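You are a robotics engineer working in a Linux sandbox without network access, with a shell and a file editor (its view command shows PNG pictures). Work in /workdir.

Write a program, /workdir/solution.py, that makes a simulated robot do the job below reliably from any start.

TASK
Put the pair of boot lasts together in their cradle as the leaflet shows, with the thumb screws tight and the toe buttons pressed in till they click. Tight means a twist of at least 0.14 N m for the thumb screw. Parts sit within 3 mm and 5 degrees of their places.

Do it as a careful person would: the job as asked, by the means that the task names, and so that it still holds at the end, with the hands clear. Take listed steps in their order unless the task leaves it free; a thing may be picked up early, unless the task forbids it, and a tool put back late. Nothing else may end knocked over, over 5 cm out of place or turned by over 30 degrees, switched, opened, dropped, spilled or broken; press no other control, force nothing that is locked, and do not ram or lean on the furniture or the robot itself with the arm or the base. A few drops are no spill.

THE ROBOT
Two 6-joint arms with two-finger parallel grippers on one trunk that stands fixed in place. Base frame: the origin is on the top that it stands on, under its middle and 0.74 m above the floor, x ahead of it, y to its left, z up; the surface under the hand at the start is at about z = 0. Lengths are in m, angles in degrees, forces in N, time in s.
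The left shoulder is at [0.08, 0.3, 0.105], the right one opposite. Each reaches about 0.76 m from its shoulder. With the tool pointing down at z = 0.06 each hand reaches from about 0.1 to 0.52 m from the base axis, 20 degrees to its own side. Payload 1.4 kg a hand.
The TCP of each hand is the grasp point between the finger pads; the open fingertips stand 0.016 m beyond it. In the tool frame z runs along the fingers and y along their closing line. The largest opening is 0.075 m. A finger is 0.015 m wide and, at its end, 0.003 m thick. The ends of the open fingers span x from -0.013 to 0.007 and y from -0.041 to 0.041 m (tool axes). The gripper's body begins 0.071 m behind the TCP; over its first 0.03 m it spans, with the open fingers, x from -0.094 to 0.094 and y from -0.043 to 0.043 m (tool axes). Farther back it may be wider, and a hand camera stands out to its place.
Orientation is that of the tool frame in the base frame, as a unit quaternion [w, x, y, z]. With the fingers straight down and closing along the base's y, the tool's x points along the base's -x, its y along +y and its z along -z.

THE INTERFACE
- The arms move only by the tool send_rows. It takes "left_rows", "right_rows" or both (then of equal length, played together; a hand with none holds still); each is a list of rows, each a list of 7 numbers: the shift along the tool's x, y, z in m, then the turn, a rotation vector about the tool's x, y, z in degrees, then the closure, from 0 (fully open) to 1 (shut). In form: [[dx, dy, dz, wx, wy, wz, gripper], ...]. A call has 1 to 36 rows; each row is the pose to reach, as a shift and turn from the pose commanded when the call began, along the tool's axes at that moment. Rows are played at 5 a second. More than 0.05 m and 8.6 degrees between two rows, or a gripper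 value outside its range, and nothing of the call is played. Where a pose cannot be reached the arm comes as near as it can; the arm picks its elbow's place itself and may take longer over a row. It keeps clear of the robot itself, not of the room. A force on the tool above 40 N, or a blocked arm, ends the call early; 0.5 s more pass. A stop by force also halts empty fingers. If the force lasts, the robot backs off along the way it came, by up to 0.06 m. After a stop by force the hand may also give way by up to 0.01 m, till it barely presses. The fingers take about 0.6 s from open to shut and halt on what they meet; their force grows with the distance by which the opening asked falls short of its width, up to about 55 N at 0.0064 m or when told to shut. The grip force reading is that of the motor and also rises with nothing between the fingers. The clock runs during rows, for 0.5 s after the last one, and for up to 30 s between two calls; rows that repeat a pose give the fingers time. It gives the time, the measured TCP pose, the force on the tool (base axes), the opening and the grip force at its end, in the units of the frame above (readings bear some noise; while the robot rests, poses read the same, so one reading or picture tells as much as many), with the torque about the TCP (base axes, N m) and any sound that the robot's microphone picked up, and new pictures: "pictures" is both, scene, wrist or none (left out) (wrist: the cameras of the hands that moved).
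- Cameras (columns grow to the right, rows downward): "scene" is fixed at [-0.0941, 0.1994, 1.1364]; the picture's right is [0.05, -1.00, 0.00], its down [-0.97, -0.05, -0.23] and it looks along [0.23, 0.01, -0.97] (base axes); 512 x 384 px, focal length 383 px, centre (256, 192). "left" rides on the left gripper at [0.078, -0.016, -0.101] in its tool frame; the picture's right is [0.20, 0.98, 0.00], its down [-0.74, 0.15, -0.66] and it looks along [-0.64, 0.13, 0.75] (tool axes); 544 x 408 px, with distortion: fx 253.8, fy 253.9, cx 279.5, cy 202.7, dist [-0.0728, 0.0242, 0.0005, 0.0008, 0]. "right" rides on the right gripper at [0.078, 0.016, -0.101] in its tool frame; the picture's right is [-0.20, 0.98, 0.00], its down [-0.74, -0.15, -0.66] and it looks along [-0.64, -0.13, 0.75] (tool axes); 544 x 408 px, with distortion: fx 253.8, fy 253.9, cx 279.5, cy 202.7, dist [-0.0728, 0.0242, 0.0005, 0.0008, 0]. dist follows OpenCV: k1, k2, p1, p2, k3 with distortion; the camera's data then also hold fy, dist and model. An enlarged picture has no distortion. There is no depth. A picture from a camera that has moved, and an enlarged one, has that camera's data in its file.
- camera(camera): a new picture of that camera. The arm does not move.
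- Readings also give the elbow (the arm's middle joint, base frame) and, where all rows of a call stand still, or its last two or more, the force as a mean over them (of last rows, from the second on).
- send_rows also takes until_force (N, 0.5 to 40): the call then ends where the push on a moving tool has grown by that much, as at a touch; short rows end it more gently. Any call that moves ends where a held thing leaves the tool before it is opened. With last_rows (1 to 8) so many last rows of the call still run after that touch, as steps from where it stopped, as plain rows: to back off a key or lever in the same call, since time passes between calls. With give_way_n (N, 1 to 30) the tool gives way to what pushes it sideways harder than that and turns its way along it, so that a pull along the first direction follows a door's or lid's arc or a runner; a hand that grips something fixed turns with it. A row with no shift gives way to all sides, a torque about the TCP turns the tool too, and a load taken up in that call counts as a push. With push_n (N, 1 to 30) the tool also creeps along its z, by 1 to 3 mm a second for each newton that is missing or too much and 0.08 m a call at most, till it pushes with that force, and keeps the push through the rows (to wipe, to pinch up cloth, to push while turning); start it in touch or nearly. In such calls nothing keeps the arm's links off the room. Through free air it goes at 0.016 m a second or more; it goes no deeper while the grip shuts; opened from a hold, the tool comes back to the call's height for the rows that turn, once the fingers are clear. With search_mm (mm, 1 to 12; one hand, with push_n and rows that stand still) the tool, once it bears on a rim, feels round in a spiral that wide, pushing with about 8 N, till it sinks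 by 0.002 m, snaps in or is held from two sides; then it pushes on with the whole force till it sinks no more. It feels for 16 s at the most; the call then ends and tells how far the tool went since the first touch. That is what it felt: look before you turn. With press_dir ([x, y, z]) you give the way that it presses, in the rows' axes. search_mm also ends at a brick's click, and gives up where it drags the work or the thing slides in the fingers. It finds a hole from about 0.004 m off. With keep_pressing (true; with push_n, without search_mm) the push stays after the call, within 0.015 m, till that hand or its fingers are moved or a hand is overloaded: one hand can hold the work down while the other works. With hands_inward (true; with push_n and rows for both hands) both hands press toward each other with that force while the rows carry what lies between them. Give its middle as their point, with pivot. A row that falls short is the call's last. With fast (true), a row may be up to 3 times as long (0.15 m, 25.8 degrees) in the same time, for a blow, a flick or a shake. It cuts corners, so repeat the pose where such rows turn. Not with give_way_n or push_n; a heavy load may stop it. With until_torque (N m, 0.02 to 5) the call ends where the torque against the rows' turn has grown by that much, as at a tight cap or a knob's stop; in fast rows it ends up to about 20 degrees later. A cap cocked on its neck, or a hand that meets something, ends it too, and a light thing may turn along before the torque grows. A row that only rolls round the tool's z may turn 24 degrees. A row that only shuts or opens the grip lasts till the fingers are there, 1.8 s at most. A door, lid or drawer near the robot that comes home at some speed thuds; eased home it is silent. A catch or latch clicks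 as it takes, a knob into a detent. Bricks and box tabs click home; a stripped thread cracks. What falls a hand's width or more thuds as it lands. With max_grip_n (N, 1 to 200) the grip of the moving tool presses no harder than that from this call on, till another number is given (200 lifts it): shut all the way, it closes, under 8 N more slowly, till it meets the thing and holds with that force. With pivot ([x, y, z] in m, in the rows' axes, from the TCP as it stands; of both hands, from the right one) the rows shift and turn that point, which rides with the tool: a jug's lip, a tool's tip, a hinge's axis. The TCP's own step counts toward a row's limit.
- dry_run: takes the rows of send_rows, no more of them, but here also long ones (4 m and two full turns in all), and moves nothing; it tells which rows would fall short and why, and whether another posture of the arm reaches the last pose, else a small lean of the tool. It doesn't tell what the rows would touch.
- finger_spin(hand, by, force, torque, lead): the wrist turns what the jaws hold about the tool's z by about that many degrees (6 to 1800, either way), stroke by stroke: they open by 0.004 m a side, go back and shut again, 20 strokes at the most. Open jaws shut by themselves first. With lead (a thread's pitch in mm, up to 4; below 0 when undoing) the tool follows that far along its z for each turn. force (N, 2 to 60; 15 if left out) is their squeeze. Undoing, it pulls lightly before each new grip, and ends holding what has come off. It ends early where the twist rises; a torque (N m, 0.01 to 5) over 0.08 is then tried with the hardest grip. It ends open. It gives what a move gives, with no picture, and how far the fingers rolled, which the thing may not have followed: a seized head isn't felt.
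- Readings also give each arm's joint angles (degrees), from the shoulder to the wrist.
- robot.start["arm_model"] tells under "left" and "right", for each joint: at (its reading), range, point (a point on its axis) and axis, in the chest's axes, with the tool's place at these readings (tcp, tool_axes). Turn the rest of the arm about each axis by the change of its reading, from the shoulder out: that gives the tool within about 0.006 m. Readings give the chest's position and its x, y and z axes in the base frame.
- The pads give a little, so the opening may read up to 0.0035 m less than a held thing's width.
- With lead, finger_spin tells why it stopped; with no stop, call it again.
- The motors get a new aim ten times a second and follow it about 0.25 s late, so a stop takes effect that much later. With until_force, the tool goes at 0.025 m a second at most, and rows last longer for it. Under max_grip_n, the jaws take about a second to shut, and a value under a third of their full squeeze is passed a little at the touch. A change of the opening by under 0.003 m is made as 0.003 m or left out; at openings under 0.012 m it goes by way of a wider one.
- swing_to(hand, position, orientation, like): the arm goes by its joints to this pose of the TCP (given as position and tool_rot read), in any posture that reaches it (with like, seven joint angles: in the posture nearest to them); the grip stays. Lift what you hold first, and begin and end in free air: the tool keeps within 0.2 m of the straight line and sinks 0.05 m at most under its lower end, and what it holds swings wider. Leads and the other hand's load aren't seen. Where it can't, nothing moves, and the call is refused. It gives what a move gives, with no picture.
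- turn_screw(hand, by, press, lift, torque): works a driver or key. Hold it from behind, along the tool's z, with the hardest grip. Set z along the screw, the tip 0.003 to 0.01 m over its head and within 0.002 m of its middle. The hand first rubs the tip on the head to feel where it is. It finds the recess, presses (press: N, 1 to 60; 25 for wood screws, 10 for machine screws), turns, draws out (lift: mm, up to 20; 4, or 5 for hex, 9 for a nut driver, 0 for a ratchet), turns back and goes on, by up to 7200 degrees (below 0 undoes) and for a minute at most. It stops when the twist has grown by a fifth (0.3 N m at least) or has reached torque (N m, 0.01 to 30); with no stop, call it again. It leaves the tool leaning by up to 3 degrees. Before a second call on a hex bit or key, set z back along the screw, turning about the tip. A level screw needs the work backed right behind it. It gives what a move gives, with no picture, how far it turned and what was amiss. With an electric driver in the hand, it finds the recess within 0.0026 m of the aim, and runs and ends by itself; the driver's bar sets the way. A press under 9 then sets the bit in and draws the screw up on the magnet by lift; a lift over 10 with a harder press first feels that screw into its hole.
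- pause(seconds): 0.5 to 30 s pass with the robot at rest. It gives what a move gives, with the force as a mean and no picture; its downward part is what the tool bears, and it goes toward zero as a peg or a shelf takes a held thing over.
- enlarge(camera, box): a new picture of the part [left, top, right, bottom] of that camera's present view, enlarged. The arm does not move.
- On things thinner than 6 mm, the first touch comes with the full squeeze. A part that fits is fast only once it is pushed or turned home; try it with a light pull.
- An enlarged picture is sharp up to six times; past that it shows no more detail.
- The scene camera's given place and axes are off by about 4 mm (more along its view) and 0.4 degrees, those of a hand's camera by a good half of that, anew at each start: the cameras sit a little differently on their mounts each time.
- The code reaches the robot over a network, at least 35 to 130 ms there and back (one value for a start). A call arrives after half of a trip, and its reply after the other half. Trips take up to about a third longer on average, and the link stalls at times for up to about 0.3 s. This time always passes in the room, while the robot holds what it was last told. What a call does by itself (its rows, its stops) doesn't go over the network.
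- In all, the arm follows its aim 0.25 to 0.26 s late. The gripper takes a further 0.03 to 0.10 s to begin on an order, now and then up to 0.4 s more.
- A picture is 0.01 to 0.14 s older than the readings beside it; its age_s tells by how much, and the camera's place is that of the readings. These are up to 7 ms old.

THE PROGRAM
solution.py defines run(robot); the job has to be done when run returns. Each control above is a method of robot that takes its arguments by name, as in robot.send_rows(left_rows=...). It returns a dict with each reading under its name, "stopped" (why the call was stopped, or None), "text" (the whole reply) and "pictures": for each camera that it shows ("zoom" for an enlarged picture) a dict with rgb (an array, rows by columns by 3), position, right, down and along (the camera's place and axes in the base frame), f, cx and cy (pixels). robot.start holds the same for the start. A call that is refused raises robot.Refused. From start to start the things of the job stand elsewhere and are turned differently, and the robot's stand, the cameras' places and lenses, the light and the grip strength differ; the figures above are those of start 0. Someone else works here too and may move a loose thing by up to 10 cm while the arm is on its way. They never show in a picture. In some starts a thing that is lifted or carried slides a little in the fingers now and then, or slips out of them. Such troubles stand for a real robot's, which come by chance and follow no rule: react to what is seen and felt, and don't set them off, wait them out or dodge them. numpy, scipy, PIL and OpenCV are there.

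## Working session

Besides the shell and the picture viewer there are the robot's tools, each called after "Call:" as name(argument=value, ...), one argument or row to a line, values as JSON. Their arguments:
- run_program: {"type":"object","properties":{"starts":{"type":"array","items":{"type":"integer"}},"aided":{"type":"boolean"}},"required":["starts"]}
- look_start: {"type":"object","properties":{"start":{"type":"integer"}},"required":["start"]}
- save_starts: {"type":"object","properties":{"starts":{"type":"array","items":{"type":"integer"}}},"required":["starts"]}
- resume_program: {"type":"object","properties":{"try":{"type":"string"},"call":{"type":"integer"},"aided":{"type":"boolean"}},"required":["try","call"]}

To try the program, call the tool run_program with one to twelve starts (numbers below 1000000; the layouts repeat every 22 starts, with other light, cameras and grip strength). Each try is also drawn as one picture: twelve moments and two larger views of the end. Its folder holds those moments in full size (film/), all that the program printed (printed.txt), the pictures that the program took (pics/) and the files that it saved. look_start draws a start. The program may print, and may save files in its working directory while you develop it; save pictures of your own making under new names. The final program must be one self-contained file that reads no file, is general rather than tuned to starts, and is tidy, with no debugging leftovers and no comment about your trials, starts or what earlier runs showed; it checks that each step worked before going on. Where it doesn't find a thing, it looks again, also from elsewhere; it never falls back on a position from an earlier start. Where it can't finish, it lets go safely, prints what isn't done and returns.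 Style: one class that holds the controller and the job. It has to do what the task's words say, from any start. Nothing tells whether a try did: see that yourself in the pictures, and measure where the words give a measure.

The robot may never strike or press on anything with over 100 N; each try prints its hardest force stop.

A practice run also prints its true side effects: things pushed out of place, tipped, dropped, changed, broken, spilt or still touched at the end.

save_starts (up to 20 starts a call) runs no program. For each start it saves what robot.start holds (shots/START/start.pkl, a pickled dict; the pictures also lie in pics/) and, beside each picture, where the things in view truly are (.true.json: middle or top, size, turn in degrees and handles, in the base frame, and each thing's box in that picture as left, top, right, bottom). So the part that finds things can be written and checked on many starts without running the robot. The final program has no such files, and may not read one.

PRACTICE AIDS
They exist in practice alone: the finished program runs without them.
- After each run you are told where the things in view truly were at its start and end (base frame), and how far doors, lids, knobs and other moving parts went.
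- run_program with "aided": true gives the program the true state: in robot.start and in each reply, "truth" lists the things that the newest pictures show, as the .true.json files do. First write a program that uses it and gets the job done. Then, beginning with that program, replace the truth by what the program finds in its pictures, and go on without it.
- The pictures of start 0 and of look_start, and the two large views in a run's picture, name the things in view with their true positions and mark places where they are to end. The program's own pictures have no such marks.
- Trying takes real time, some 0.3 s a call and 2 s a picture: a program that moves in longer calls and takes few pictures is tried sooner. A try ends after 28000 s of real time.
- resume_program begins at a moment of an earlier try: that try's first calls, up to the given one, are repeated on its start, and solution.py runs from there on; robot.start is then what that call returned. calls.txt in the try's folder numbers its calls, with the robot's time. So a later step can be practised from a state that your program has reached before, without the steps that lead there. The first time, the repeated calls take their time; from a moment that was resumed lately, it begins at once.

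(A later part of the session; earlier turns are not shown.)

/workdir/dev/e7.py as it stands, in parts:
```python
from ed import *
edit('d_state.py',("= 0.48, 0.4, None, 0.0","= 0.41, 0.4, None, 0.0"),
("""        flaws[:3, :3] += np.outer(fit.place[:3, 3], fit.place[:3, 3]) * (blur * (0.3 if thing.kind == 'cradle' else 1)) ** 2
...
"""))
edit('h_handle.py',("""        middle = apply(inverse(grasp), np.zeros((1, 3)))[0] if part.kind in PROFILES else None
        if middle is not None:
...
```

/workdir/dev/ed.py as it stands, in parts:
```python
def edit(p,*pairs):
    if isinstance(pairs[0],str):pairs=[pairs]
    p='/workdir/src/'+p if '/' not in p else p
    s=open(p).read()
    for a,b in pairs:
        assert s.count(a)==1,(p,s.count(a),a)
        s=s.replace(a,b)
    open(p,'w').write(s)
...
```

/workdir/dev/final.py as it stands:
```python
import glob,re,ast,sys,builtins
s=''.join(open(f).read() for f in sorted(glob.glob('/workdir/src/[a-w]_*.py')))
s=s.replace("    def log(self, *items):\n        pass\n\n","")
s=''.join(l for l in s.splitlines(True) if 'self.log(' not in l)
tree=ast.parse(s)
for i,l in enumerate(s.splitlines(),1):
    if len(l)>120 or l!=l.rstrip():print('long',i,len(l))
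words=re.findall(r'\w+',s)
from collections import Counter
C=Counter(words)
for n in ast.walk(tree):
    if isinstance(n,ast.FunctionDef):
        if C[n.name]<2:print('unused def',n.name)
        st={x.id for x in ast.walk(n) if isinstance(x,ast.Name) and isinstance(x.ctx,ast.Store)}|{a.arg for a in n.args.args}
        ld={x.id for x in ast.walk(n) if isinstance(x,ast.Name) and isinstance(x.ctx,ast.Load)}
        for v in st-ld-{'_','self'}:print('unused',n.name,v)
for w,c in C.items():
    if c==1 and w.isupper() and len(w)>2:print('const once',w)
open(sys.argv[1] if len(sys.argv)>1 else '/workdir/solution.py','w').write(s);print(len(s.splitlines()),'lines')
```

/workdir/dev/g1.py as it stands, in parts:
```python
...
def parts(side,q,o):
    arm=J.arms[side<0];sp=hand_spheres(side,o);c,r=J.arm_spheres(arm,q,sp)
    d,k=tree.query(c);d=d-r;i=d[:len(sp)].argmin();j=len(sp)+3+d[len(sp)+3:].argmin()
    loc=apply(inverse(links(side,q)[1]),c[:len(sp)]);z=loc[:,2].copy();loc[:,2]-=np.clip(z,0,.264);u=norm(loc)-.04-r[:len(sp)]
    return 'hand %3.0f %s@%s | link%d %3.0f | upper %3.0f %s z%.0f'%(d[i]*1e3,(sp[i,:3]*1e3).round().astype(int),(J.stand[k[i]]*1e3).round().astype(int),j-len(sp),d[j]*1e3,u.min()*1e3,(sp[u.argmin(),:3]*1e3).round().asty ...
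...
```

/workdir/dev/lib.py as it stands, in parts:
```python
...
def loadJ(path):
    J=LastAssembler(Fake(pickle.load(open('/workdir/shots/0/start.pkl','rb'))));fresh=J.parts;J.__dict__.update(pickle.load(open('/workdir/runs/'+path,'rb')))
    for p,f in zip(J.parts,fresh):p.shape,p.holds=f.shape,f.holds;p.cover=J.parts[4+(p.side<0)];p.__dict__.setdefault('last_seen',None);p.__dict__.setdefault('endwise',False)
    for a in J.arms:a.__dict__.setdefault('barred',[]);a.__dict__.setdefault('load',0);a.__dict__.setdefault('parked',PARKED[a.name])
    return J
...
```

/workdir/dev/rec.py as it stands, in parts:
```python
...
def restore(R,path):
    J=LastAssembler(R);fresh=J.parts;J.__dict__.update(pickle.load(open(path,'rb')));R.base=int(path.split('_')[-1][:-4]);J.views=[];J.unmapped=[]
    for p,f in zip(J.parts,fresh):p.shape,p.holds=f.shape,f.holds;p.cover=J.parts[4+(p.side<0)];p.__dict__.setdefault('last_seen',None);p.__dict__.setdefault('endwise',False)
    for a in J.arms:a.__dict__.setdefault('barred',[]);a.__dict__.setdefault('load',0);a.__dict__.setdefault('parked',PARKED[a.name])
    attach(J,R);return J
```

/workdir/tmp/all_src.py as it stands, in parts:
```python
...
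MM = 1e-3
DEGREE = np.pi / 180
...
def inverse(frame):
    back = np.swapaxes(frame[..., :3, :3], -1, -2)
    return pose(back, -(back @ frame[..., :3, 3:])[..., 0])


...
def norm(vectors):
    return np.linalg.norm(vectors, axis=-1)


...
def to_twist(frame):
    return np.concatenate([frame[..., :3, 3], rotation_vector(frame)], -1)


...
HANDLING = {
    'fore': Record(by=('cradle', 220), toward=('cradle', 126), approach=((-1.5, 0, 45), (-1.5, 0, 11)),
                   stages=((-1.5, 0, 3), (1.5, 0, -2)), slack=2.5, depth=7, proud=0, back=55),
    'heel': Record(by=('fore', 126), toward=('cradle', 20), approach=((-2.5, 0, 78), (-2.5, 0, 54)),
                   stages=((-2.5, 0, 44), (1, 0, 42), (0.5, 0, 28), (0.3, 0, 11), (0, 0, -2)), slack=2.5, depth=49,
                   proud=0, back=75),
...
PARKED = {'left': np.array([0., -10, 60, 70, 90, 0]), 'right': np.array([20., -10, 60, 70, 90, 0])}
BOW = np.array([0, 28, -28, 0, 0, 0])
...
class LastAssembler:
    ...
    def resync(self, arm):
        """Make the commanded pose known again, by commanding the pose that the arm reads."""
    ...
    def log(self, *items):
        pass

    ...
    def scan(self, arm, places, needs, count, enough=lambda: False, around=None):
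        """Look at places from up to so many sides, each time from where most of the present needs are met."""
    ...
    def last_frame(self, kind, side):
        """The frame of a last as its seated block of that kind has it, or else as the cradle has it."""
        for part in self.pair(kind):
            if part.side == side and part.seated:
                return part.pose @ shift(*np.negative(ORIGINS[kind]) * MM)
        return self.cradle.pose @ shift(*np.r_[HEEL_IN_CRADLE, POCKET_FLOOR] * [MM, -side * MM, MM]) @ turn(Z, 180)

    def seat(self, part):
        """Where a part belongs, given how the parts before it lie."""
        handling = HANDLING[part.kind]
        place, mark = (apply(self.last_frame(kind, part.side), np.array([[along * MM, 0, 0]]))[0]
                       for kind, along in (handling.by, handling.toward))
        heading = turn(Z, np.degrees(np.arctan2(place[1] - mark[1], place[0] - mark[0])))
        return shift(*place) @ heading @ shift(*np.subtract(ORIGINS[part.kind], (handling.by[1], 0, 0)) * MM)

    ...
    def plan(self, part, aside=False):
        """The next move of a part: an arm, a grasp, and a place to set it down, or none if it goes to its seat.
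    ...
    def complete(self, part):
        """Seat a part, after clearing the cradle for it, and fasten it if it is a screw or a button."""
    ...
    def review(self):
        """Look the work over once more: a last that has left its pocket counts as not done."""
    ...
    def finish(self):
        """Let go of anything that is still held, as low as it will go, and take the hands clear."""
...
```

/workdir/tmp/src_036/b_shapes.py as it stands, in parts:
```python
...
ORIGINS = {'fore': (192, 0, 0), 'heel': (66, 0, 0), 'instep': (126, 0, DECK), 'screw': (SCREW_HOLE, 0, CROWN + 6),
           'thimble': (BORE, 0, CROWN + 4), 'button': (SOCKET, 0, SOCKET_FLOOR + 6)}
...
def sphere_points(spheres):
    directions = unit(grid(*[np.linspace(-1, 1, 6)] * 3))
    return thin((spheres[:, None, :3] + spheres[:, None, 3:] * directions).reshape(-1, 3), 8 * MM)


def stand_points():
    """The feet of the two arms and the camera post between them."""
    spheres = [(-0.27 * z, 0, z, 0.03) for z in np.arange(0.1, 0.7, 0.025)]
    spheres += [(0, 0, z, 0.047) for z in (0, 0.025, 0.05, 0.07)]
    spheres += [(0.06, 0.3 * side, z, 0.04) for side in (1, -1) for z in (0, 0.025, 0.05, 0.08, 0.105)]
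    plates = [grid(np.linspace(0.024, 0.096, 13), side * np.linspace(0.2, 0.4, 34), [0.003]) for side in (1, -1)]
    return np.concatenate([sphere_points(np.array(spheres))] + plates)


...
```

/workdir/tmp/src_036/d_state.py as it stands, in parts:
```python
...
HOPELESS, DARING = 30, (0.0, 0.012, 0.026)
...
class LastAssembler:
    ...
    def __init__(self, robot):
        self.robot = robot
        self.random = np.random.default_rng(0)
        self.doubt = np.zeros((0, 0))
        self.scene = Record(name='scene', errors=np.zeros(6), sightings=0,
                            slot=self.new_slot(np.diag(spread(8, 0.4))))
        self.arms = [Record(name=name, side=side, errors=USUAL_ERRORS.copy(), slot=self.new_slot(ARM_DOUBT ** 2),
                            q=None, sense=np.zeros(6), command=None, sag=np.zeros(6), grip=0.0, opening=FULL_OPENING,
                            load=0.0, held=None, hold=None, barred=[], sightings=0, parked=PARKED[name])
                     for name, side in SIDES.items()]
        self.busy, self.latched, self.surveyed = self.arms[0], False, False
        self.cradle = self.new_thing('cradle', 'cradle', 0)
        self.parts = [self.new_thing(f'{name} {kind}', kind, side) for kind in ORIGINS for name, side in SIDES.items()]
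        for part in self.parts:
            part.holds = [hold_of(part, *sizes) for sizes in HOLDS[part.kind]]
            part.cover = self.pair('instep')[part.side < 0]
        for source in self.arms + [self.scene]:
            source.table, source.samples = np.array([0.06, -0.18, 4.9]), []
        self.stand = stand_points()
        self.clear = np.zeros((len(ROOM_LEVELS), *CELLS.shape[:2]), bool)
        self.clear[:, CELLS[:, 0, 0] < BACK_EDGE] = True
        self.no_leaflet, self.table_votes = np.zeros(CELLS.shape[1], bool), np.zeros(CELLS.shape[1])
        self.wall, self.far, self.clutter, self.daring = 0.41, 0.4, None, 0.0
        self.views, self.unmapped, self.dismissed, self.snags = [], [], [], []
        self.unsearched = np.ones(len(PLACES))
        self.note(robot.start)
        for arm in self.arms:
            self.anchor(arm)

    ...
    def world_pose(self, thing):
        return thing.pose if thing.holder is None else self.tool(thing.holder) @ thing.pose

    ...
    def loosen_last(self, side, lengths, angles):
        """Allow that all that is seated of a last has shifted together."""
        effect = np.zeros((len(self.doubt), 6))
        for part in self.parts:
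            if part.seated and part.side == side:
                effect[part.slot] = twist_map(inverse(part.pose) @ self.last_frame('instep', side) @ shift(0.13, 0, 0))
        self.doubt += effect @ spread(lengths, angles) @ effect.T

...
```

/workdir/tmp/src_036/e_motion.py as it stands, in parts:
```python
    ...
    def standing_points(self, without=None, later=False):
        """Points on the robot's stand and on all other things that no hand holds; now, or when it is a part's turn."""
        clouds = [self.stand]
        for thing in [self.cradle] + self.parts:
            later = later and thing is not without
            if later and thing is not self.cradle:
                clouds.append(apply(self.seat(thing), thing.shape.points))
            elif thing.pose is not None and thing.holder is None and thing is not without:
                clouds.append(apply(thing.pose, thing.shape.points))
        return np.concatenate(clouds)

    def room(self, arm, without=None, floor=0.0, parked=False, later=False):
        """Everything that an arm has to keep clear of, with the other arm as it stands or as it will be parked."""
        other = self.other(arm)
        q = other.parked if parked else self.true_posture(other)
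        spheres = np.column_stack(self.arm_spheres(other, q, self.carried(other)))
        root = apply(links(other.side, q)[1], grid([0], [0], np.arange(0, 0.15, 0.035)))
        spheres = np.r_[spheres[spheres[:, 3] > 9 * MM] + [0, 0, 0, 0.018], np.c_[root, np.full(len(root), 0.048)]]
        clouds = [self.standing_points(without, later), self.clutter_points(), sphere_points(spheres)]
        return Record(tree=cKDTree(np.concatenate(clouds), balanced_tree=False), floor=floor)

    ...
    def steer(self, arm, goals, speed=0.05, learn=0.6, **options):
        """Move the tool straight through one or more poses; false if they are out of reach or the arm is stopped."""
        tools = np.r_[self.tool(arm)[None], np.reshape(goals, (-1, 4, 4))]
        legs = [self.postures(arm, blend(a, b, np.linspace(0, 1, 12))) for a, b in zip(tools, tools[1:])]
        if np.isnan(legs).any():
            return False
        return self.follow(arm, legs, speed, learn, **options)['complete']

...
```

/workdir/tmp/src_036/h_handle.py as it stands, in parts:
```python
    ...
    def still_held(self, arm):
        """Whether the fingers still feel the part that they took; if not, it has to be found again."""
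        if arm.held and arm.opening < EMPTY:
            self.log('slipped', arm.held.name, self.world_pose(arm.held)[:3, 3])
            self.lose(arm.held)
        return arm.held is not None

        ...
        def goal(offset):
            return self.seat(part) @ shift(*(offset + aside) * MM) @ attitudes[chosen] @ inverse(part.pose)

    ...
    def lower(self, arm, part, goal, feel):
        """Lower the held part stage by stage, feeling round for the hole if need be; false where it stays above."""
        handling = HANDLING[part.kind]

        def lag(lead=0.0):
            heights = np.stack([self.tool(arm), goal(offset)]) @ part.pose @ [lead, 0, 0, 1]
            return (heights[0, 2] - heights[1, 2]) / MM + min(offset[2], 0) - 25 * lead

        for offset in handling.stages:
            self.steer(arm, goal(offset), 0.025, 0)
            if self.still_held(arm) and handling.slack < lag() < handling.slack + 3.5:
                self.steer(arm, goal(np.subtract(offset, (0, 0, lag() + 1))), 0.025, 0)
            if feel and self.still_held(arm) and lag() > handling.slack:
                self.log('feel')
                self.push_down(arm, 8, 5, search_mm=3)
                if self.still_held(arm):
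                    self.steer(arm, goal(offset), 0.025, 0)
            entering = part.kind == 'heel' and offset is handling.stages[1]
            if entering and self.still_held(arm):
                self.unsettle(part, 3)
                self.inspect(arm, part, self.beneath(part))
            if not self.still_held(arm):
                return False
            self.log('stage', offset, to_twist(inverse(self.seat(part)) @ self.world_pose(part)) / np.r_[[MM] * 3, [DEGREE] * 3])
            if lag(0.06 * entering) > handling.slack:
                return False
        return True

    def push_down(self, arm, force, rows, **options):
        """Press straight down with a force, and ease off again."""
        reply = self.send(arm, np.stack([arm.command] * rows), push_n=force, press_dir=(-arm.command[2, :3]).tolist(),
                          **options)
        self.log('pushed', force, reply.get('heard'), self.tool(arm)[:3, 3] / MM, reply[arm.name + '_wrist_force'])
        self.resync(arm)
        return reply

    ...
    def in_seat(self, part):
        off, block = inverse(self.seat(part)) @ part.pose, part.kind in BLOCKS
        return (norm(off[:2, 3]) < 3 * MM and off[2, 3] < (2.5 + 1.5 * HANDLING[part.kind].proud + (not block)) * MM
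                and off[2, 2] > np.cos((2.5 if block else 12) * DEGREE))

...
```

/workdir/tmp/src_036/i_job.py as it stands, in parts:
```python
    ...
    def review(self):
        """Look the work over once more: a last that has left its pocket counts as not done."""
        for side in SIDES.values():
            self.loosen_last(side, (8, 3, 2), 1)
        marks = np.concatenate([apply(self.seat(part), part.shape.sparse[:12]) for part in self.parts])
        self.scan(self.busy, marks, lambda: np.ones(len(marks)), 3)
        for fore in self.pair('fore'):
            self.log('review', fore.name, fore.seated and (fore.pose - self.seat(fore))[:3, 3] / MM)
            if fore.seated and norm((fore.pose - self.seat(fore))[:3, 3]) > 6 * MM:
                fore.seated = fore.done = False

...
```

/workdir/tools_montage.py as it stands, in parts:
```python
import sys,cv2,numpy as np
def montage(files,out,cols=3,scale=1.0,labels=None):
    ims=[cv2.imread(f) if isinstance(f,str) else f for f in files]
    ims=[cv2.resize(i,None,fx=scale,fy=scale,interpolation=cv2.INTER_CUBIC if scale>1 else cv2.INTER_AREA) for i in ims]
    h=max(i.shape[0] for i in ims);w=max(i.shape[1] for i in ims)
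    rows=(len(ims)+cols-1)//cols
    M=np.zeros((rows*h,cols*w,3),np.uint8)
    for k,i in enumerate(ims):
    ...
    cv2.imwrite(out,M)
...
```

```bash
cd /workdir/dev; cat > e.py <<'EOF'
from ed import *
edit('b_shapes.py',
('''def stand_points():
    """The feet of the two arms and the camera post between them."""''','''def stand_points(trim):
    """The feet of the two arms and the camera post between them, with so much taken off their generous sizes."""'''),
('[sphere_points(np.array(spheres))] + plates','[sphere_points(np.subtract(spheres, (0, 0, 0, trim)))] + plates'))
edit('d_state.py',('self.stand = stand_points()','self.stands = {daring: stand_points(daring / 4) for daring in DARING}'))
edit('e_motion.py',('clouds = [self.stand]','clouds = [self.stands[self.daring]]'),
('''        spheres = np.r_[spheres[spheres[:, 3] > 9 * MM] + [0, 0, 0, 0.018], np.c_[root, np.full(len(root), 0.048)]]
''','''        root = np.c_[root, np.full(len(root), 0.048 - self.daring / 4)]
        spheres = np.r_[spheres[spheres[:, 3] > 9 * MM] + [0, 0, 0, 0.018], root]
'''))
edit('h_handle.py',
('''        for offset in handling.stages:
            self.steer(arm, goal(offset), 0.025, 0)
''','''        for offset in handling.stages:
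            if part.kind == 'heel' and offset is handling.stages[-1]:
                return self.land_heel(arm, part, goal)
            self.steer(arm, goal(offset), 0.025, 0)
'''),
('''    def push_down(self''','''    def land_heel(self, arm, heel, goal):
        """Bring a heel down the last bit, nudging the last forward so far that the heel clears the pocket's rim."""
        behind = (inverse(self.seat(heel)) @ self.last_frame('cradle', heel.side))[0, 3] / MM + ORIGINS['heel'][0]
        ahead, (high, low) = np.clip(behind + 1, 0, 3), [stage[2] for stage in HANDLING['heel'].stages[-2:]]
        self.loosen_last(heel.side, (0.5 + ahead / 2, 0.1, 0.05), 0.05)
        if ahead > 1:
            self.steer(arm, goal((ahead, 0, high)), 0.025, 0)
        for offset in ((ahead, 0, low), (ahead + 2.5, 0, low - 1)):
            if not self.still_held(arm):
                return False
            self.steer(arm, goal(offset), 0.025, 0)
            lag = (self.world_pose(heel) - self.seat(heel))[2, 3] / MM
            self.log('land', behind, offset, to_twist(inverse(self.seat(heel)) @ self.world_pose(heel)) / np.r_[[MM] * 3, [DEGREE] * 3])
            if lag < 1.5:
                break
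            self.loosen_last(heel.side, (1.5, 0.1, 0.05), 0.05)
        return self.still_held(arm) and lag < 4

    def push_down(self'''),
('''        return (norm(off[:2, 3]) < 3 * MM and off[2, 3] < (2.5 + 1.5 * HANDLING[part.kind].proud + (not block)) * MM
''','''        if part.kind == 'heel' and off[2] @ [-ORIGINS['heel'][0] * MM, 0, 0, 1] > 2.3 * MM:
            return False
        return (norm(off[:2, 3]) < 3 * MM and off[2, 3] < (2.5 + 1.5 * HANDLING[part.kind].proud + (not block)) * MM
'''))
edit('i_job.py',('self.loosen_last(side, (8, 3, 2), 1)','self.loosen_last(side, (3, 2, 1.5), 0.6)'),
('self.scan(self.busy, marks, lambda: np.ones(len(marks)), 3)','self.scan(self.busy, marks, lambda: np.ones(len(marks)), 3, around=marks.mean(0))'))
EOF
python3 e.py; grep -n "ORIGINS =" -A3 ../src/*.py; cat mk.sh; cat l.sh; sed -n 1,30p lib.py; grep -n "stage" ../runs/036_start53/lines.txt | head -40
```

```text
../src/b_shapes.py:47:ORIGINS = {'fore': (192, 0, 0), 'heel': (66, 0, 0), 'instep': (126, 0, DECK), 'screw': (SCREW_HOLE, 0, CROWN + 6),
../src/b_shapes.py-48-           'thimble': (BORE, 0, CROWN + 4), 'button': (SOCKET, 0, SOCKET_FLOOR + 6)}
../src/b_shapes.py-49-BLOCKS = ('fore', 'heel', 'instep')
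../src/b_shapes.py-50-
#!/bin/bash
cd /workdir; cat src/[a-w]_*.py dev/rec.py dev/$1 > solution.py; python3 -m py_compile solution.py
#!/bin/bash
# l.sh run [from [to]] : condensed log
awk -v a=${2:-0} -v b=${3:-99999} '$1+0>=a && $1+0<=b' /workdir/runs/$1/lines.txt | grep -v ' ~ ' | grep -v 'None 0$' | grep -Ev "${X:-^$}" | cut -c1-${W:-120}
import glob,sys,pickle,time,os
sys.path.insert(0,'/workdir')
from tools_montage import montage
_src=''.join(open(f).read() for f in sorted(glob.glob('/workdir/src/[a-w]_*.py')))
open('/workdir/tmp/all_src.py','w').write(_src)
exec(compile(_src,'/workdir/tmp/all_src.py','exec'))
np.set_printoptions(precision=3,suppress=True,linewidth=170)
class Fake:
    def __init__(s,st): s.start=st
def show(view,fits,sc=1.5,gamma=.8):
    im=cv2.resize((255*(view.rgb[...,::-1]/255.)**gamma).astype(np.uint8),None,fx=sc,fy=sc,interpolation=cv2.INTER_CUBIC)
    for f in fits:
        if f is None:continue
        U=(project(view,apply(f.place,f.points))+.5)*sc-.5
        for u,m in zip(U,f.matched):
            if abs(u).max()<3000:cv2.circle(im,tuple(np.round(u*16).astype(int).tolist()),12,(0,255,255) if m>.4 else (0,0,255),-1,cv2.LINE_AA,4)
        cv2.putText(im,'%.2f'%f.share,tuple(np.median(U,0).astype(int).tolist()),0,.5,(255,0,255),2)
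    return im
KINDS={'forepart':'fore','heel part':'heel','instep block':'instep'}
def truth_pose(J,th):
    "-> thing,pose for green parts"
    n=th['name'].split(' ',1)
    if n[-1] not in KINDS:return None,None
    t=[p for p in J.parts if p.name==n[0]+' '+KINDS[n[1]]][0];P=t.shape.points;c=(P.min(0)+P.max(0))/2
    return t,shift(*th['centre'])@turn(Z,th['yaw'])@shift(*-c)
def load(run):
    L,T=pickle.load(open(glob.glob(f'/workdir/runs/{run}*/log.pkl')[0] if '_' not in run else f'/workdir/runs/{run}/log.pkl','rb'))
    for e in L:
        for p in e['pictures'].values():p['rgb']=cv2.imdecode(p['rgb'],-1)
    return L,T
92:149 stage (-1.5 0 3) [-0.6 0.2 2.2 -0.2 -0.1 0.3]
94:150 stage (1.5 0 -2) [-1.04 -0.18 0.75 -0.16 0.12 0.10]
165:228 stage (-1.5 0 3) [-1.2 -0.3 3.8 -0.1 0.2 -0.1]
167:229 stage (1.5 0 -2) [0.6 0.8 2.3 0.5 0.4 -0.0]
194:259 stage (-2.5 0 44) [-1.6 -1.8 45.0 -0.4 -0.1 -0.1]
196:261 stage (1 0 42) [1.2 -0.5 40.8 -0.7 -0.3 -0.1]
198:262 stage (0.5 0 28) [1.2 -1.2 27.7 -0.2 -0.1 -0.1]
200:263 stage (0.3 0 11) [0.4 -0.7 9.4 -0.1 0.0 0.1]
203:265 stage (0 0 -2) [-0.3 -1.8 3.0 -0.5 0.2 -0.0]
211:272 stage (-2.5 0 44) [-1.7 -1.9 41.4 -0.3 -0.4 -0.1]
213:274 stage (1 0 42) [0.5 -0.1 39.9 -0.3 -0.3 0.2]
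215:275 stage (0.5 0 28) [0.2 -1.1 25.6 -0.0 0.1 0.3]
217:276 stage (0.3 0 11) [0.2 -0.7 7.1 -0.1 -0.0 -0.1]
220:278 stage (0 0 -2) [-0.2 -1.3 3.0 -0.5 0.5 0.1]
231:288 stage (-2.5 0 44) [-3.3 1.0 47.0 -0.4 0.7 -0.0]
241:297 stage (-2.5 0 44) [-3.7 -0.6 45.2 -0.2 0.2 0.0]
243:299 stage (1 0 42) [0.0 -0.6 42.4 -0.2 0.1 -0.1]
245:300 stage (0.5 0 28) [-1.0 -0.1 28.4 -0.0 0.3 0.0]
247:301 stage (0.3 0 11) [-1.1 -0.6 11.7 -0.1 0.1 0.0]
250:303 stage (0 0 -2) [-1.8 -0.9 3.9 -0.4 0.5 0.1]
259:311 stage (-2.5 0 44) [-2.4 -1.5 43.0 0.0 0.2 0.1]
261:313 stage (1 0 42) [0.4 -0.8 41.4 -0.2 0.1 0.4]
263:314 stage (0.5 0 28) [-0.1 -1.6 29.9 -0.0 0.4 0.1]
265:315 stage (0.3 0 11) [0.4 -1.5 8.8 -0.0 0.1 0.1]
268:317 stage (0 0 -2) [-0.0 -1.7 3.6 -0.5 0.7 0.2]
279:327 stage (-2.5 0 44) [-0.5 -0.1 41.4 -0.1 -0.3 0.0]
281:329 stage (1 0 42) [0.6 0.3 40.3 -0.1 -0.0 0.0]
283:330 stage (0.5 0 28) [0.6 0.0 26.4 -0.1 0.0 0.0]
285:331 stage (0.3 0 11) [0.9 0.2 9.6 -0.0 -0.1 0.0]
288:333 stage (0 0 -2) [-0.4 -0.3 2.7 -0.5 0.8 0.0]
299:343 stage (-2.5 0 44) [-2.9 -0.3 44.8 -0.3 0.0 -0.0]
301:345 stage (1 0 42) [0.6 0.9 39.5 -0.1 -0.1 -0.2]
303:346 stage (0.5 0 28) [-0.1 0.8 27.6 -0.1 0.0 -0.0]
305:347 stage (0.3 0 11) [-0.1 0.6 9.5 -0.1 -0.1 -0.1]
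308:349 stage (0 0 -2) [0.6 0.2 2.0 -0.4 0.4 0.0]
339:380 stage (-2.5 0 44) [-2.8 0.8 43.1 0.2 0.1 -0.1]
342:382 stage (1 0 42) [-1.8 0.5 42.7 0.3 0.5 -0.1]
345:384 stage (0.5 0 28) [-2.8 0.8 26.1 0.2 0.9 -0.2]
348:386 stage (0.3 0 11) [-3.4 0.4 8.7 0.2 0.9 -0.4]
350:387 stage (0 0 -2) [-3.7 0.3 1.2 0.1 0.9 -0.4]
```

```bash
cd /workdir/dev; cat x13.py; echo ---; cat x12.py; ls ../runs/036_start53 ../runs/036_start7 | head -60; grep -n "snap\|DONE\|FAILED" ../runs/036_start7/lines.txt | head -40; export OMP_NUM_THREADS=1 OPENBLAS_NUM_THREADS=1; cat > t43.py <<'EOF'
from lib import *
J=loadJ('036_start7/J_668.pkl');p=J.parts[9]
J.arms[0].parked=PARKED['left']+BOW
for J.daring in DARING:
    J.clutter=None;t=time.time();m=J.plan(p,False);print(J.daring,m and (m.arm.name,m.cost,m.hold.opening,m.leaving is not None),time.time()-t)
EOF
python3 t43.py
```

```text
def go(R):
    J=LastAssembler(R);attach(J,R);R.limit=2300
    rng=np.random.default_rng(int(abs(R.start['left_position'][0]*1e4+R.start['right_position'][2]*1e6)))
    complete=J.complete;send=R.__getattr__('send_rows');insert=J.insert;left={p.name:0 for p in J.parts};armed=[]
    if rng.random()<.5:left[rng.choice(['left heel','right heel'])]=2
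    def c(p):complete(p);snap(J,R,p.name)
    J.complete=c
    def ins(arm,p):
        armed[:]=[1]*(left[p.name]>0)
        try:return insert(arm,p)
        finally:armed[:]=[]
    J.insert=ins
    def rows(**kw):
        h='left' if 'left_rows' in kw else 'right';arm=J.arms[h=='right'];r=kw[h+'_rows']
        if arm.held and arm.hold.width==50:left[arm.held.name]=0
        if arm.held and len(r)>=7 and armed:
            armed[:]=[];left[arm.held.name]-=1
            k=3;g=1-arm.hold.opening/75
            send(**{**kw,h+'_rows':r[:k]+[x[:6]+[g] for x in r[k:k+2]]})
            e=dict(send(**{**kw,h+'_rows':[[0,0,0,0,0,0,1]]*3}));J.log('DROP',arm.held.name,k,len(r))
            e['stopped']='the held thing left the tool';return e
        return send(**kw)
    R.send_rows=rows
    J.work()
---
def go(R):
    J=LastAssembler(R);attach(J,R);R.limit=1500
    rng=np.random.default_rng(int(abs(R.start['left_position'][0]*1e4+R.start['right_position'][2]*1e6)))
    complete=J.complete;send=R.__getattr__('send_rows');insert=J.insert;left={p.name:{'fore':int(rng.random()<.4),'heel':2,'instep':2}.get(p.kind,0) for p in J.parts};armed=[]
    def c(p):
        if p.kind in PROFILES:raise SystemExit('blocks done')
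        complete(p);snap(J,R,p.name)
    J.complete=c
    def ins(arm,p):
        armed[:]=[1]*(left[p.name]>0)
        try:return insert(arm,p)
        finally:armed[:]=[]
    J.insert=ins
    def rows(**kw):
        h='left' if 'left_rows' in kw else 'right';arm=J.arms[h=='right'];r=kw[h+'_rows']
        if arm.held and len(r)>=7 and armed:
            armed[:]=[];left[arm.held.name]-=1
            k=rng.integers(3,min(len(r)-2,10));g=1-arm.hold.opening/75
            send(**{**kw,h+'_rows':r[:k]+[x[:6]+[g] for x in r[k:k+2]]})
            e=dict(send(**{**kw,h+'_rows':[[0,0,0,0,0,0,1]]*3}));J.log('DROP',arm.held.name,k,len(r))
            e['stopped']='the held thing left the tool';return e
        return send(**kw)
    R.send_rows=rows
    J.in_the_way=lambda p:LastAssembler.in_the_way(J,p) and np.abs(apply(inverse(J.cradle.pose)@p.pose,p.shape.points)[:,:2]/MM/PLATE).max(1).min()<1
    J.work()
../runs/036_start53:
J_1030.pkl
J_1128.pkl
J_1212.pkl
J_1248.pkl
J_1309.pkl
J_154.pkl
J_233.pkl
J_353.pkl
J_391.pkl
J_879.pkl
J_912.pkl
calls.txt
film
film.png
lines.txt
log.pkl
pics
printed.txt
solution.py

../runs/036_start7:
J_138.pkl
J_166.pkl
J_217.pkl
J_255.pkl
J_292.pkl
J_328.pkl
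J_454.pkl
J_596.pkl
J_633.pkl
J_668.pkl
J_715.pkl
J_816.pkl
J_834.pkl
calls.txt
film
film.png
lines.txt
log.pkl
pics
printed.txt
solution.py
90:138 snap left fore t 279
91:138 DONE left fore
116:166 snap right fore t 318
117:166 DONE right fore
166:217 snap left heel t 392
167:217 DONE left heel
204:255 snap right heel t 441
205:255 DONE right heel
240:292 snap left instep t 487
241:292 DONE left instep
275:328 snap right instep t 533
276:328 DONE right instep
363:454 snap left screw t 785
364:454 DONE left screw
459:596 snap right screw t 1066
460:596 DONE right screw
489:633 snap left thimble t 1109
490:633 DONE left thimble
507:668 snap right thimble t 1222
508:668 FAILED right thimble
536:713 pushed 14 snap [198.9 80.0 64.0] (-1 1.8 15.2)
539:715 snap left button t 1296
540:715 DONE left button
598:814 pushed 14 snap [202.4 192.2 67.7] (0.9 -0.8 13)
601:816 snap right button t 1526
602:816 DONE right button
612:834 snap right thimble t 1604
613:834 FAILED right thimble
0.0 None 1.9704089164733887
0.012 None 1.9186077117919922
0.026 ('right', np.float64(6.936335816199307), 26.5, True) 22.874340534210205
```

```bash
cd /workdir/dev; cat > x14.py <<'EOF'
def go(R):
    late=R.start['time']>800
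    J=restore(R,'/workdir/runs/'+('036_start7/J_633' if late else '036_start53/J_233')+'.pkl');R.limit=2200
    for a in J.arms:J.resync(a)
    for p in (J.parts[9:10] if late else J.parts[2:6]):
        J.complete(p);J.log('DONE' if p.done else 'FAILED',p.name)
    J.review();J.finish()
    print([(p.name,p.done) for p in J.parts])
EOF
./mk.sh x14.py
```

```text
(no output)
```

Call:
resume_program(
  try="036_start53",
  call=233,
  aided=true,
)

```text
start 53: the program ran to its end; ended at 635 s after 162 calls; force stops 0; side effects: none; picture: runs/037_start53/film.png
truly, at the start (base frame, m): left forepart middle [0.229, -0.182, 0.031], turned 128.0 degrees; left heel part middle [0.403, -0.149, 0.049], turned -178.0 degrees; left instep block middle [0.519, -0.285, 0.024], turned 152.0 degrees; steel thimble middle [0.368, 0.073, 0.026], turned 53.0 degrees; right forepart middle [0.254, 0.265, 0.031], turned -1.0 degrees; right heel part middle [0.417, 0.224, 0.049], turned 177.0 degrees; right instep block middle [0.487, 0.34, 0.024], turned -179.0 degrees; steel thimble middle [0.115, 0.092, 0.021], turned 33.0 degrees; thumb screw middle [0.101, -0.036, 0.007], turned -151.0 degrees; red toe button middle [0.45, -0.025, 0.012], turned 147.0 degrees; thumb screw middle [0.198, 0.17, 0.008], turned -142.0 degrees; blue toe button middle [0.139, 0.187, 0.007], turned -92.0 degrees; black tread block middle [0.386, -0.401, 0.01], turned -101.0 degrees; guide pin middle [0.468, -0.408, 0.027], turned 90.0 degrees; orange tread block middle [0.3, -0.4, 0.01], turned -43.0 degrees; thumb nut middle [0.468, -0.468, 0.027], turned 90.0 degrees
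truly, at the end (base frame, m): left forepart middle [0.278, -0.029, 0.036], turned -180.0 degrees; left heel part middle [0.402, -0.032, 0.054], turned -179.0 degrees; left instep block middle [0.341, -0.031, 0.079], turned -179.0 degrees; steel thimble middle [0.302, 0.197, 0.009], turned 34.0 degrees; right forepart middle [0.277, 0.088, 0.036], turned 180.0 degrees; right heel part middle [0.401, 0.092, 0.054], turned -180.0 degrees; right instep block middle [0.339, 0.089, 0.079], turned -180.0 degrees; steel thimble middle [0.115, 0.092, 0.021], turned 33.0 degrees; thumb screw middle [0.101, -0.036, 0.007], turned -151.0 degrees; red toe button middle [0.406, -0.243, 0.007], turned 90.0 degrees; thumb screw middle [0.393, 0.328, 0.008], turned 123.0 degrees; blue toe button middle [0.139, 0.187, 0.007], turned -92.0 degrees
[('left fore', True), ('right fore', True), ('left heel', True), ('right heel', True), ('left instep', True), ('right instep', True), ('left screw', False), ('right screw', False), ('left thimble', False), ('right thimble', False), ('left button', False), ('right button', False)]
```

Call:
resume_program(
  try="036_start7",
  call=633,
  aided=true,
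)

```text
start 7: the program ran to its end; ended at 1499 s after 143 calls; force stops 0; side effects: none; picture: runs/038_start7/film.png
truly, at the start (base frame, m): left forepart middle [0.202, -0.07, 0.031], turned -177.0 degrees; left heel part middle [0.367, -0.064, 0.049], turned -177.0 degrees; left instep block middle [0.398, -0.198, 0.024], turned -154.0 degrees; steel thimble middle [0.098, 0.074, 0.021], turned -66.0 degrees; right forepart middle [0.211, 0.329, 0.031], turned -79.0 degrees; right heel part middle [0.367, 0.324, 0.049], turned 177.0 degrees; right instep block middle [0.44, 0.447, 0.024], turned 165.0 degrees; steel thimble middle [-0.015, 0.308, 0.021], turned 127.0 degrees; thumb screw middle [0.052, -0.103, 0.007], turned 173.0 degrees; red toe button middle [0.222, 0.065, 0.012], turned 26.0 degrees; thumb screw middle [0.157, 0.21, 0.015], turned 141.0 degrees; guide pin middle [0.418, -0.308, 0.027], turned 90.0 degrees; thumb nut middle [0.418, -0.368, 0.027], turned 90.0 degrees; black tread block middle [0.336, -0.301, 0.01], turned -101.0 degrees; brass size insert middle [0.335, -0.385, 0.008], turned -90.0 degrees; orange tread block middle [0.25, -0.3, 0.01], turned -43.0 degrees
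truly, at the end (base frame, m): left forepart middle [0.227, 0.072, 0.036], turned 180.0 degrees; left heel part middle [0.351, 0.067, 0.054], turned 180.0 degrees; left instep block middle [0.289, 0.07, 0.079], turned 180.0 degrees; steel thimble middle [0.382, 0.071, 0.09], turned -29.0 degrees; right forepart middle [0.227, 0.188, 0.036], turned 180.0 degrees; right heel part middle [0.351, 0.191, 0.054], turned -180.0 degrees; right instep block middle [0.29, 0.189, 0.079], turned 180.0 degrees; steel thimble middle [0.382, 0.187, 0.09], turned 103.0 degrees; thumb screw middle [0.318, 0.187, 0.082], turned 75.0 degrees; red toe button middle [0.484, -0.148, 0.007], turned -75.0 degrees; thumb screw middle [0.318, 0.071, 0.082], turned -95.0 degrees; guide pin middle [0.418, -0.308, 0.027], turned 90.0 degrees; leaflet middle [0.547, 0.13, 0.133], turned -90.0 degrees; black tread block middle [0.336, -0.301, 0.01], turned -101.0 degrees; thumb nut middle [0.418, -0.368, 0.027], turned 90.0 degrees; orange tread block middle [0.25, -0.3, 0.01], turned -43.0 degrees
STOP 64  None ["right hand out of reach, approached as far as the arm can: row 2 (row 2: the arm would meet the robot's body; short by 0.004 m and 0.0 degrees)"]
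[('left fore', True), ('right fore', True), ('left heel', True), ('right heel', True), ('left instep', True), ('right instep', True), ('left screw', True), ('right screw', True), ('left thimble', True), ('right thimble', True), ('left button', False), ('right button', False)]
```

```bash
cd /workdir/dev; uptime; W=150 X='aim|seated|snap' ./l.sh 037_start53 | head -70; echo; W=170 ./l.sh 038_start7 | head -70
```

```text
 07:35:26 up 18:02,  0 users,  load average: 0.08, 0.21, 0.16
237 move left heel (right 1 None 75 0)
245 closed left heel 0.0585 [-0.0006 -0.0013 -0.0002 -0.0036 0.0041 0.0045]
247 in hand [-0.43 -0.03 0.19 -0.16 0.11 0.03]
262 stage (-2.5 0 44) [-1.2 -1.5 45.1 -0.4 0.0 0.2]
264 stage (1 0 42) [1.2 -1.1 39.2 -0.4 -0.5 0.2]
265 stage (0.5 0 28) [1.6 -1.7 26.5 -0.1 -0.2 -0.0]
266 stage (0.3 0 11) [0.0 -1.0 9.1 -0.2 -0.1 0.0]
268 land 1.73 (2.73 0 -2) [1.11 -1.33 -0.83 -0.31 0.21 -0.01]
272 DONE left heel
274 move right heel (left 0.8 None 75 0)
284 closed right heel 0.0589 [-0.0015 -0.0002 -0.0000 -0.0015 0.0051 -0.0002]
286 in hand [-3.1 0.1 1.7 -0.3 0.3 -0.2]
302 stage (-2.5 0 44) [-2.3 0.1 41.3 0.2 0.2 -0.2]
304 stage (1 0 42) [-0.5 -0.5 41.2 -0.2 -0.4 -0.0]
306 stage (0.5 0 28) [-1.6 -0.3 24.7 -0.0 0.5 0.0]
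307 stage (0.3 0 11) [-1.4 0.1 12.6 -0.0 0.6 -0.0]
308 land -0.371 (0.629 0 -2) [-1.5 0.1 1.5 -0.0 0.6 -0.0]
309 land -0.371 (3.13 0 -3) [-2.0 -0.3 1.8 -0.0 1.0 -0.0]
313 DONE right heel
315 move left instep (right 0.8 None 72 0)
323 closed left instep 0.0559 [-0.0002 -0.0004 0.0012 -0.0033 -0.0027 0.0019]
325 in hand [0.01 -0.19 1.36 -0.06 0.14 -0.04]
343 stage (-1 0 13) [0.0 0.5 13.8 0.1 -0.1 0.1]
344 stage (-0.5 0 5) [0.3 -0.5 4.9 -0.2 -0.1 -0.2]
345 stage (0 0 -2) [-0.00 -0.70 -0.36 -0.25 0.03 0.11]
349 DONE left instep
351 move right instep (left 0.7 None 72 0)
360 closed right instep 0.0551 [0.0005 0.0001 -0.0006 -0.0014 0.0014 -0.0047]
362 in hand [0.23 0.18 -0.52 -0.04 0.11 -0.12]
377 stage (-1 0 13) [-0.8 0.2 14.3 -0.0 0.1 -0.2]
378 stage (-0.5 0 5) [0.5 0.5 4.3 -0.0 -0.2 0.0]
379 stage (0 0 -2) [0.06 0.73 0.38 0.06 0.02 0.11]
383 DONE right instep
393 review left fore [0.36 -0.65 0.67]
393 review right fore [-0.93 -0.45 0.62]

642 reg 1 0.438 5.39 [-0.9 -2.5 -0.8 -0.5 0.3 -0.1]
650 move right thimble (right 8.8 0 26.5 0.026)
652 barred right [103.1 31.8 93.0 -1.0 110.7 14.4] 31 1 86.4 row 32: the arm would meet the robot's body; short by 0.008 m and 0.0 
666 move right thimble (right 7.2 0 26.5 0.026)
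688 move right thimble (right 7.1 0 26.5 0.012)
697 resync refused
698 move right thimble (right 10.7 0 26.5 0)
709 closed right thimble 0.0196 [-0.0003 0.0002 0.0008 0.0022 0.0024 0.0005]
712 in hand [-0.0 0.1 0.1 -0.4 1.9 0.0]
723 move right thimble (right 0.7 None 33 0)
737 closed right thimble 0.0188 [-0.0009 0.0021 0.0014 0.0055 0.0017 0.0030]
740 in hand [0.62 1.48 1.35 0.28 1.19 0.17]
744 aim right thimble 14.6 (rh rt)
749 aim right thimble 2 (rh rs rt)
754 aim right thimble 1.4 (rh rs rt)
756 stage (0 0 28) [-0.4 -0.1 27.4 0.0 0.0 150.0]
757 stage (0 0 19) [-0.3 -0.3 18.7 0.1 0.2 150.0]
758 stage (0 0 10) [-0.4 -0.2 9.5 0.2 0.0 150.0]
763 seated? right thimble [0.30 -0.01 0.28 -0.50 0.74 -0.04]
763 DONE right thimble
773 review left fore [-1.04 0.15 -0.25]
773 review right fore [-0.98 0.05 0.24]
```

```bash
cd /workdir/dev; cp -r ../src ../tmp/src_038; python3 final.py; cd ..; wc solution.py; python3 -m py_compile solution.py; sed -n 1,30p solution.py; grep -n "log(\|open(\|pickle\|truth\|start " solution.py | head -20; sed -n '1,/^class Last/p' solution.py | grep -n '#\|"""' | cut -c1-170 | head -150
```

```text
unused def __init__
const once CV_32FC1
const once INTER_CUBIC
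const once INTER_LINEAR
const once MORPH_BLACKHAT
const once BORDER_CONSTANT
const once DIST_L2
2666 lines
  2666  18069 149634 solution.py
"""Assemble a pair of boot lasts in their cradle.

The hand cameras find the parts by fitting edge models to the pictures. The same fits feed a Kalman filter that
learns how the arms truly stand, so that every grasp and every fit is aimed by sight. Lengths are in metres and
joint angles in degrees, except in the tables of shapes, which are in millimetres. Poses are 4 x 4 matrices.
"""
import re
from types import SimpleNamespace as Record

import cv2
import numpy as np
from scipy.spatial import ConvexHull, cKDTree
from scipy.spatial.transform import Rotation

MM = 1e-3
DEGREE = np.pi / 180

# ---------------------------------------------------------------------------------------------------- geometry

X, Y, Z = range(3)


def pose(rotation=np.eye(3), position=(0, 0, 0)):
    position = np.asarray(position, float)
    out = np.zeros(np.broadcast_shapes(rotation.shape[:-2], position.shape[:-1]) + (4, 4))
    out[..., :3, :3], out[..., :3, 3], out[..., 3, 3] = rotation, position, 1
    return out


def shift(x, y, z):
108:    return start @ from_twist(np.multiply.outer(shares, to_twist(inverse(start) @ end)))
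474:    return norm(points - start - np.clip((points - start) @ along / (along @ along), 0, 1)[..., None] * along)
556:    logs = np.log(view.rgb.astype(np.float32) + 8)
971:USUAL_ERRORS[[GIVE.start + 3, GIVE.start + 4, PLAY.start, FOOT.start + 4]] = 0.4, 0.4, -0.12, -0.8 * DEGREE
1294:        postures = start + np.outer(shares, end - start)
1305:        start = self.true_posture(arm)
1309:        stops = start + self.random.random((900, 1)) * (goal - start)
1368:        """Rows along a finely sampled way that start and end gently; speed is in metres a second."""
2423:        merits = np.log(np.arange(23) + 0.01) - 0.15 * worst
1:"""Assemble a pair of boot lasts in their cradle.
6:"""
18:# ---------------------------------------------------------------------------------------------------- geometry
50:    """Points (n x 3) carried by one pose, or by each of a stack of poses."""
67:    """A series of rotation vectors that starts near zero, made to run on smoothly past half a turn."""
84:    """The matrix that takes the linear part of a screw motion with this rotation vector to its whole shift."""
90:    """The pose that a twist reaches as a screw motion; unlike from_twist this is exact for turns about far axes."""
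100:    """The matrix that takes a small twist given in a frame to the twist in that frame's parent."""
107:    """Poses on the straight way from one pose to another."""
112:    """The upright pose at that height with the same place and heading."""
117:    """Covariance of a twist from its standard deviations in millimetres and degrees."""
126:    """One point for each cube of the given size."""
131:# -------------------------------------------------------------------------------------------------- the robot
146:    """Frames of the six links, each at its joint, and of the tool; q may be a stack of postures."""
163:    """A point on each joint's axis, and that axis."""
170:    """Rough torque of the arm's own weight about each joint, in N m."""
181:    """Joint angles, elbow up, for a tool pose or a stack of them; NaN where the arm is too short."""
205:# ----------------------------------------------------------------------------------------------------- shapes
207:# Cross-sections of the left last: distance from the heel, height, then the left and the right flank at LEVELS.
209:SECTIONS = np.array("""
244:""".split(), float).reshape(-1, 22)
248:# Where each part's origin lies in the finished last.
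253:# The cradle: half its length and width, its heights, one pocket's outline and where a last's heel lies in it.
262:# Turned parts: radius and height from the tip up, with the origin in the middle of the head.
338:    """Outward triangles of a closed skin over a stack of rings."""
362:    """A shape with its triangles, its sharp edges, and its smooth edges with the normals on either side."""
378:    """The shape of a part; a block of the last has its origin in the middle of its sole and x toward the toe.
381:    """
395:    """Heights of the cradle's half, millimetre by millimetre, with a border of table."""
405:    """Height of the cradle or the table at places given in the cradle's frame."""
425:    """The fingers and the gripper's body in the tool frame, as far as they block the hand's camera."""
434:    """Spheres (x, y, z, radius) in the tool frame that cover the hand and its camera."""
444:    """The gap that the hand's spheres need: the farther from the fingertips, the less sure their place."""
448:# Spheres that stand for the blocks where they may hide something.
452:# Spheres that cover the upper arm, the forearm and the wrist, by link.
464:    """The feet of the two arms and the camera post between them, with so much taken off their generous sizes."""
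477:# The robot keeps a stouter hand than the true one off its own body; these spheres stand for it.
483:    """Roughly how far either hand may still go toward its shoulder, its foot, the post or its upper arm."""
494:# ----------------------------------------------------------------------------------------------------- vision
496:# The cells of the maps of the table, and the heights at which room is mapped and blocks are sought.
514:    """The cells under these points and next to them."""
521:    """An undistorted picture with its edge features and its reported camera pose."""
536:    """Pixels of points in the camera's frame; those behind the camera fall far outside."""
546:    """Image values at pixels (rows x columns x 2)."""
555:    """Logarithms of red over green and of blue over green, which depend little on shadow, and of the brightness."""
561:    """How well each pixel fits a material's colour, from 0 to 255; colours are judged against the table's."""
581:    """How well each pixel fits the table or the cradle."""
586:    """The pixels that triangles in the camera's frame cover."""
594:    """Values from 0 to 1 that an image of the view has at points of the room; 0 outside it."""
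601:    """Where the ray through a pixel comes down to a height; far off if it doesn't."""
607:    """Match a template, given by points with x, y and the number of a map, to maps of the table.
610:    """
629:    """Points within a block at each of BLOCK_LEVELS, and points just outside it, with their weights."""
644:    """Planes through the camera that touch a patch of the picture: normal, offset, and whether it ends freely."""
652:    """Poses, best first, in which a shape touches the planes; it may pass those at which it isn't seen to end."""
675:    """Which points the triangles hide; both are in the camera's frame."""
692:    """The cradle's rims, and the feet of those walls that show wide enough."""
701:    """Points on the edges that a thing shows at this place in the camera's frame, and the edges' directions."""
728:    """Pixels of edge points, the edges' normals in the picture, and how a twist moves the edges along them."""
737:    """Contrast along each normal, and how far the thing's colour borders on it."""
755:    """The place within the doubt that puts most of the outline on edges, found from coarse to fine."""
784:    """Fit a thing's outline to the picture, near the place expected in the camera's frame.
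787:    """
816:# ------------------------------------------------------------------------------------------ grasps and fits
818:# For each kind of part, in millimetres. 'by' and 'toward' name a thing and a distance from the heel: these give the
819:# seat its place and its heading. 'approach' leads, in the seat's frame, to where the part is aimed, and 'stages'
820:# lead on to where it is let go; there it may stay 'slack' too high. 'depth' is how far it goes in, 'proud' how
821:# far it stands out till it is fastened and 'back' where the hand is clear of it.
837:# How a button can lodge in its socket: how far it then lies off its seat, outward and upward, and how it is tilted.
840:# Ways to hold a part: its width between the fingers and their opening, in millimetres. For a turned part also the
841:# height on its axis where they close. Then by how many degrees the hand is turned over from its usual side.
842:# Only the first way seats a part; the others fetch it from awkward places or set it upright.
851:# Ways to leave a part on the table: an axis, its tilt about it when let go and at rest, and how much that is disliked.
859:# Where the blocks are pinched (distance from the heel, height), and where on the pads a turned part is held
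860:# (tool x and z); each with how much it is disliked.
867:    """Across a block's flanks or its tenon, from above or from below; by its dowel; or from a side by sole and top."""
890:    """A way to hold a part, with the tool poses in its frame that keep the open hand clear, and their dislikes."""
904:    """The pose in which a part with that attitude touches the table, on the spot about which it will tip to rest."""
910:    """For each grasp: how steeply the hand can come down on a part in one of these poses; 0 if it meets the table."""
917:    """For each place of a part the poses that it can't be told from, beginning with one whose y is level."""
925:    """How a part may be turned as it goes into its seat, and how much each way is disliked; a button may lean."""
933:    """How badly the hand's camera would show where a held screw's tip is, or the tenon under a held heel."""
941:# ------------------------------------------------------------------------------------------------- the robot's job
946:# Patches that give a small part away: their tint, if not the part's own colour, their area, how far the part's origin
947:# lies above them, and the tilts at which the part can rest, with the patch's height. Lengths are in millimetres.
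953:# The twist that a screw is given (N m), its thread's pitch (mm) and the forces tried on a button (N).
960:# Where the arms wait, and how one bows from there to let the other reach behind its shoulder.
964:# What is unknown of an arm, with standard deviations: for each joint its offset, its give under one N m, its play
965:# and a part that drifts as the arm moves; then the twists by which its foot and its camera's seat are off.
973:# By how many degrees a joint's command has to lead before the joint slips.
976:# The forces (N) that tell of a touch: near something that the map shows, and anywhere.
979:# How many degrees an arm keeps from postures in which it has failed, and how far the guard's model may be off.
982:# How far the hand goes, roughly, for one degree of each joint.
```

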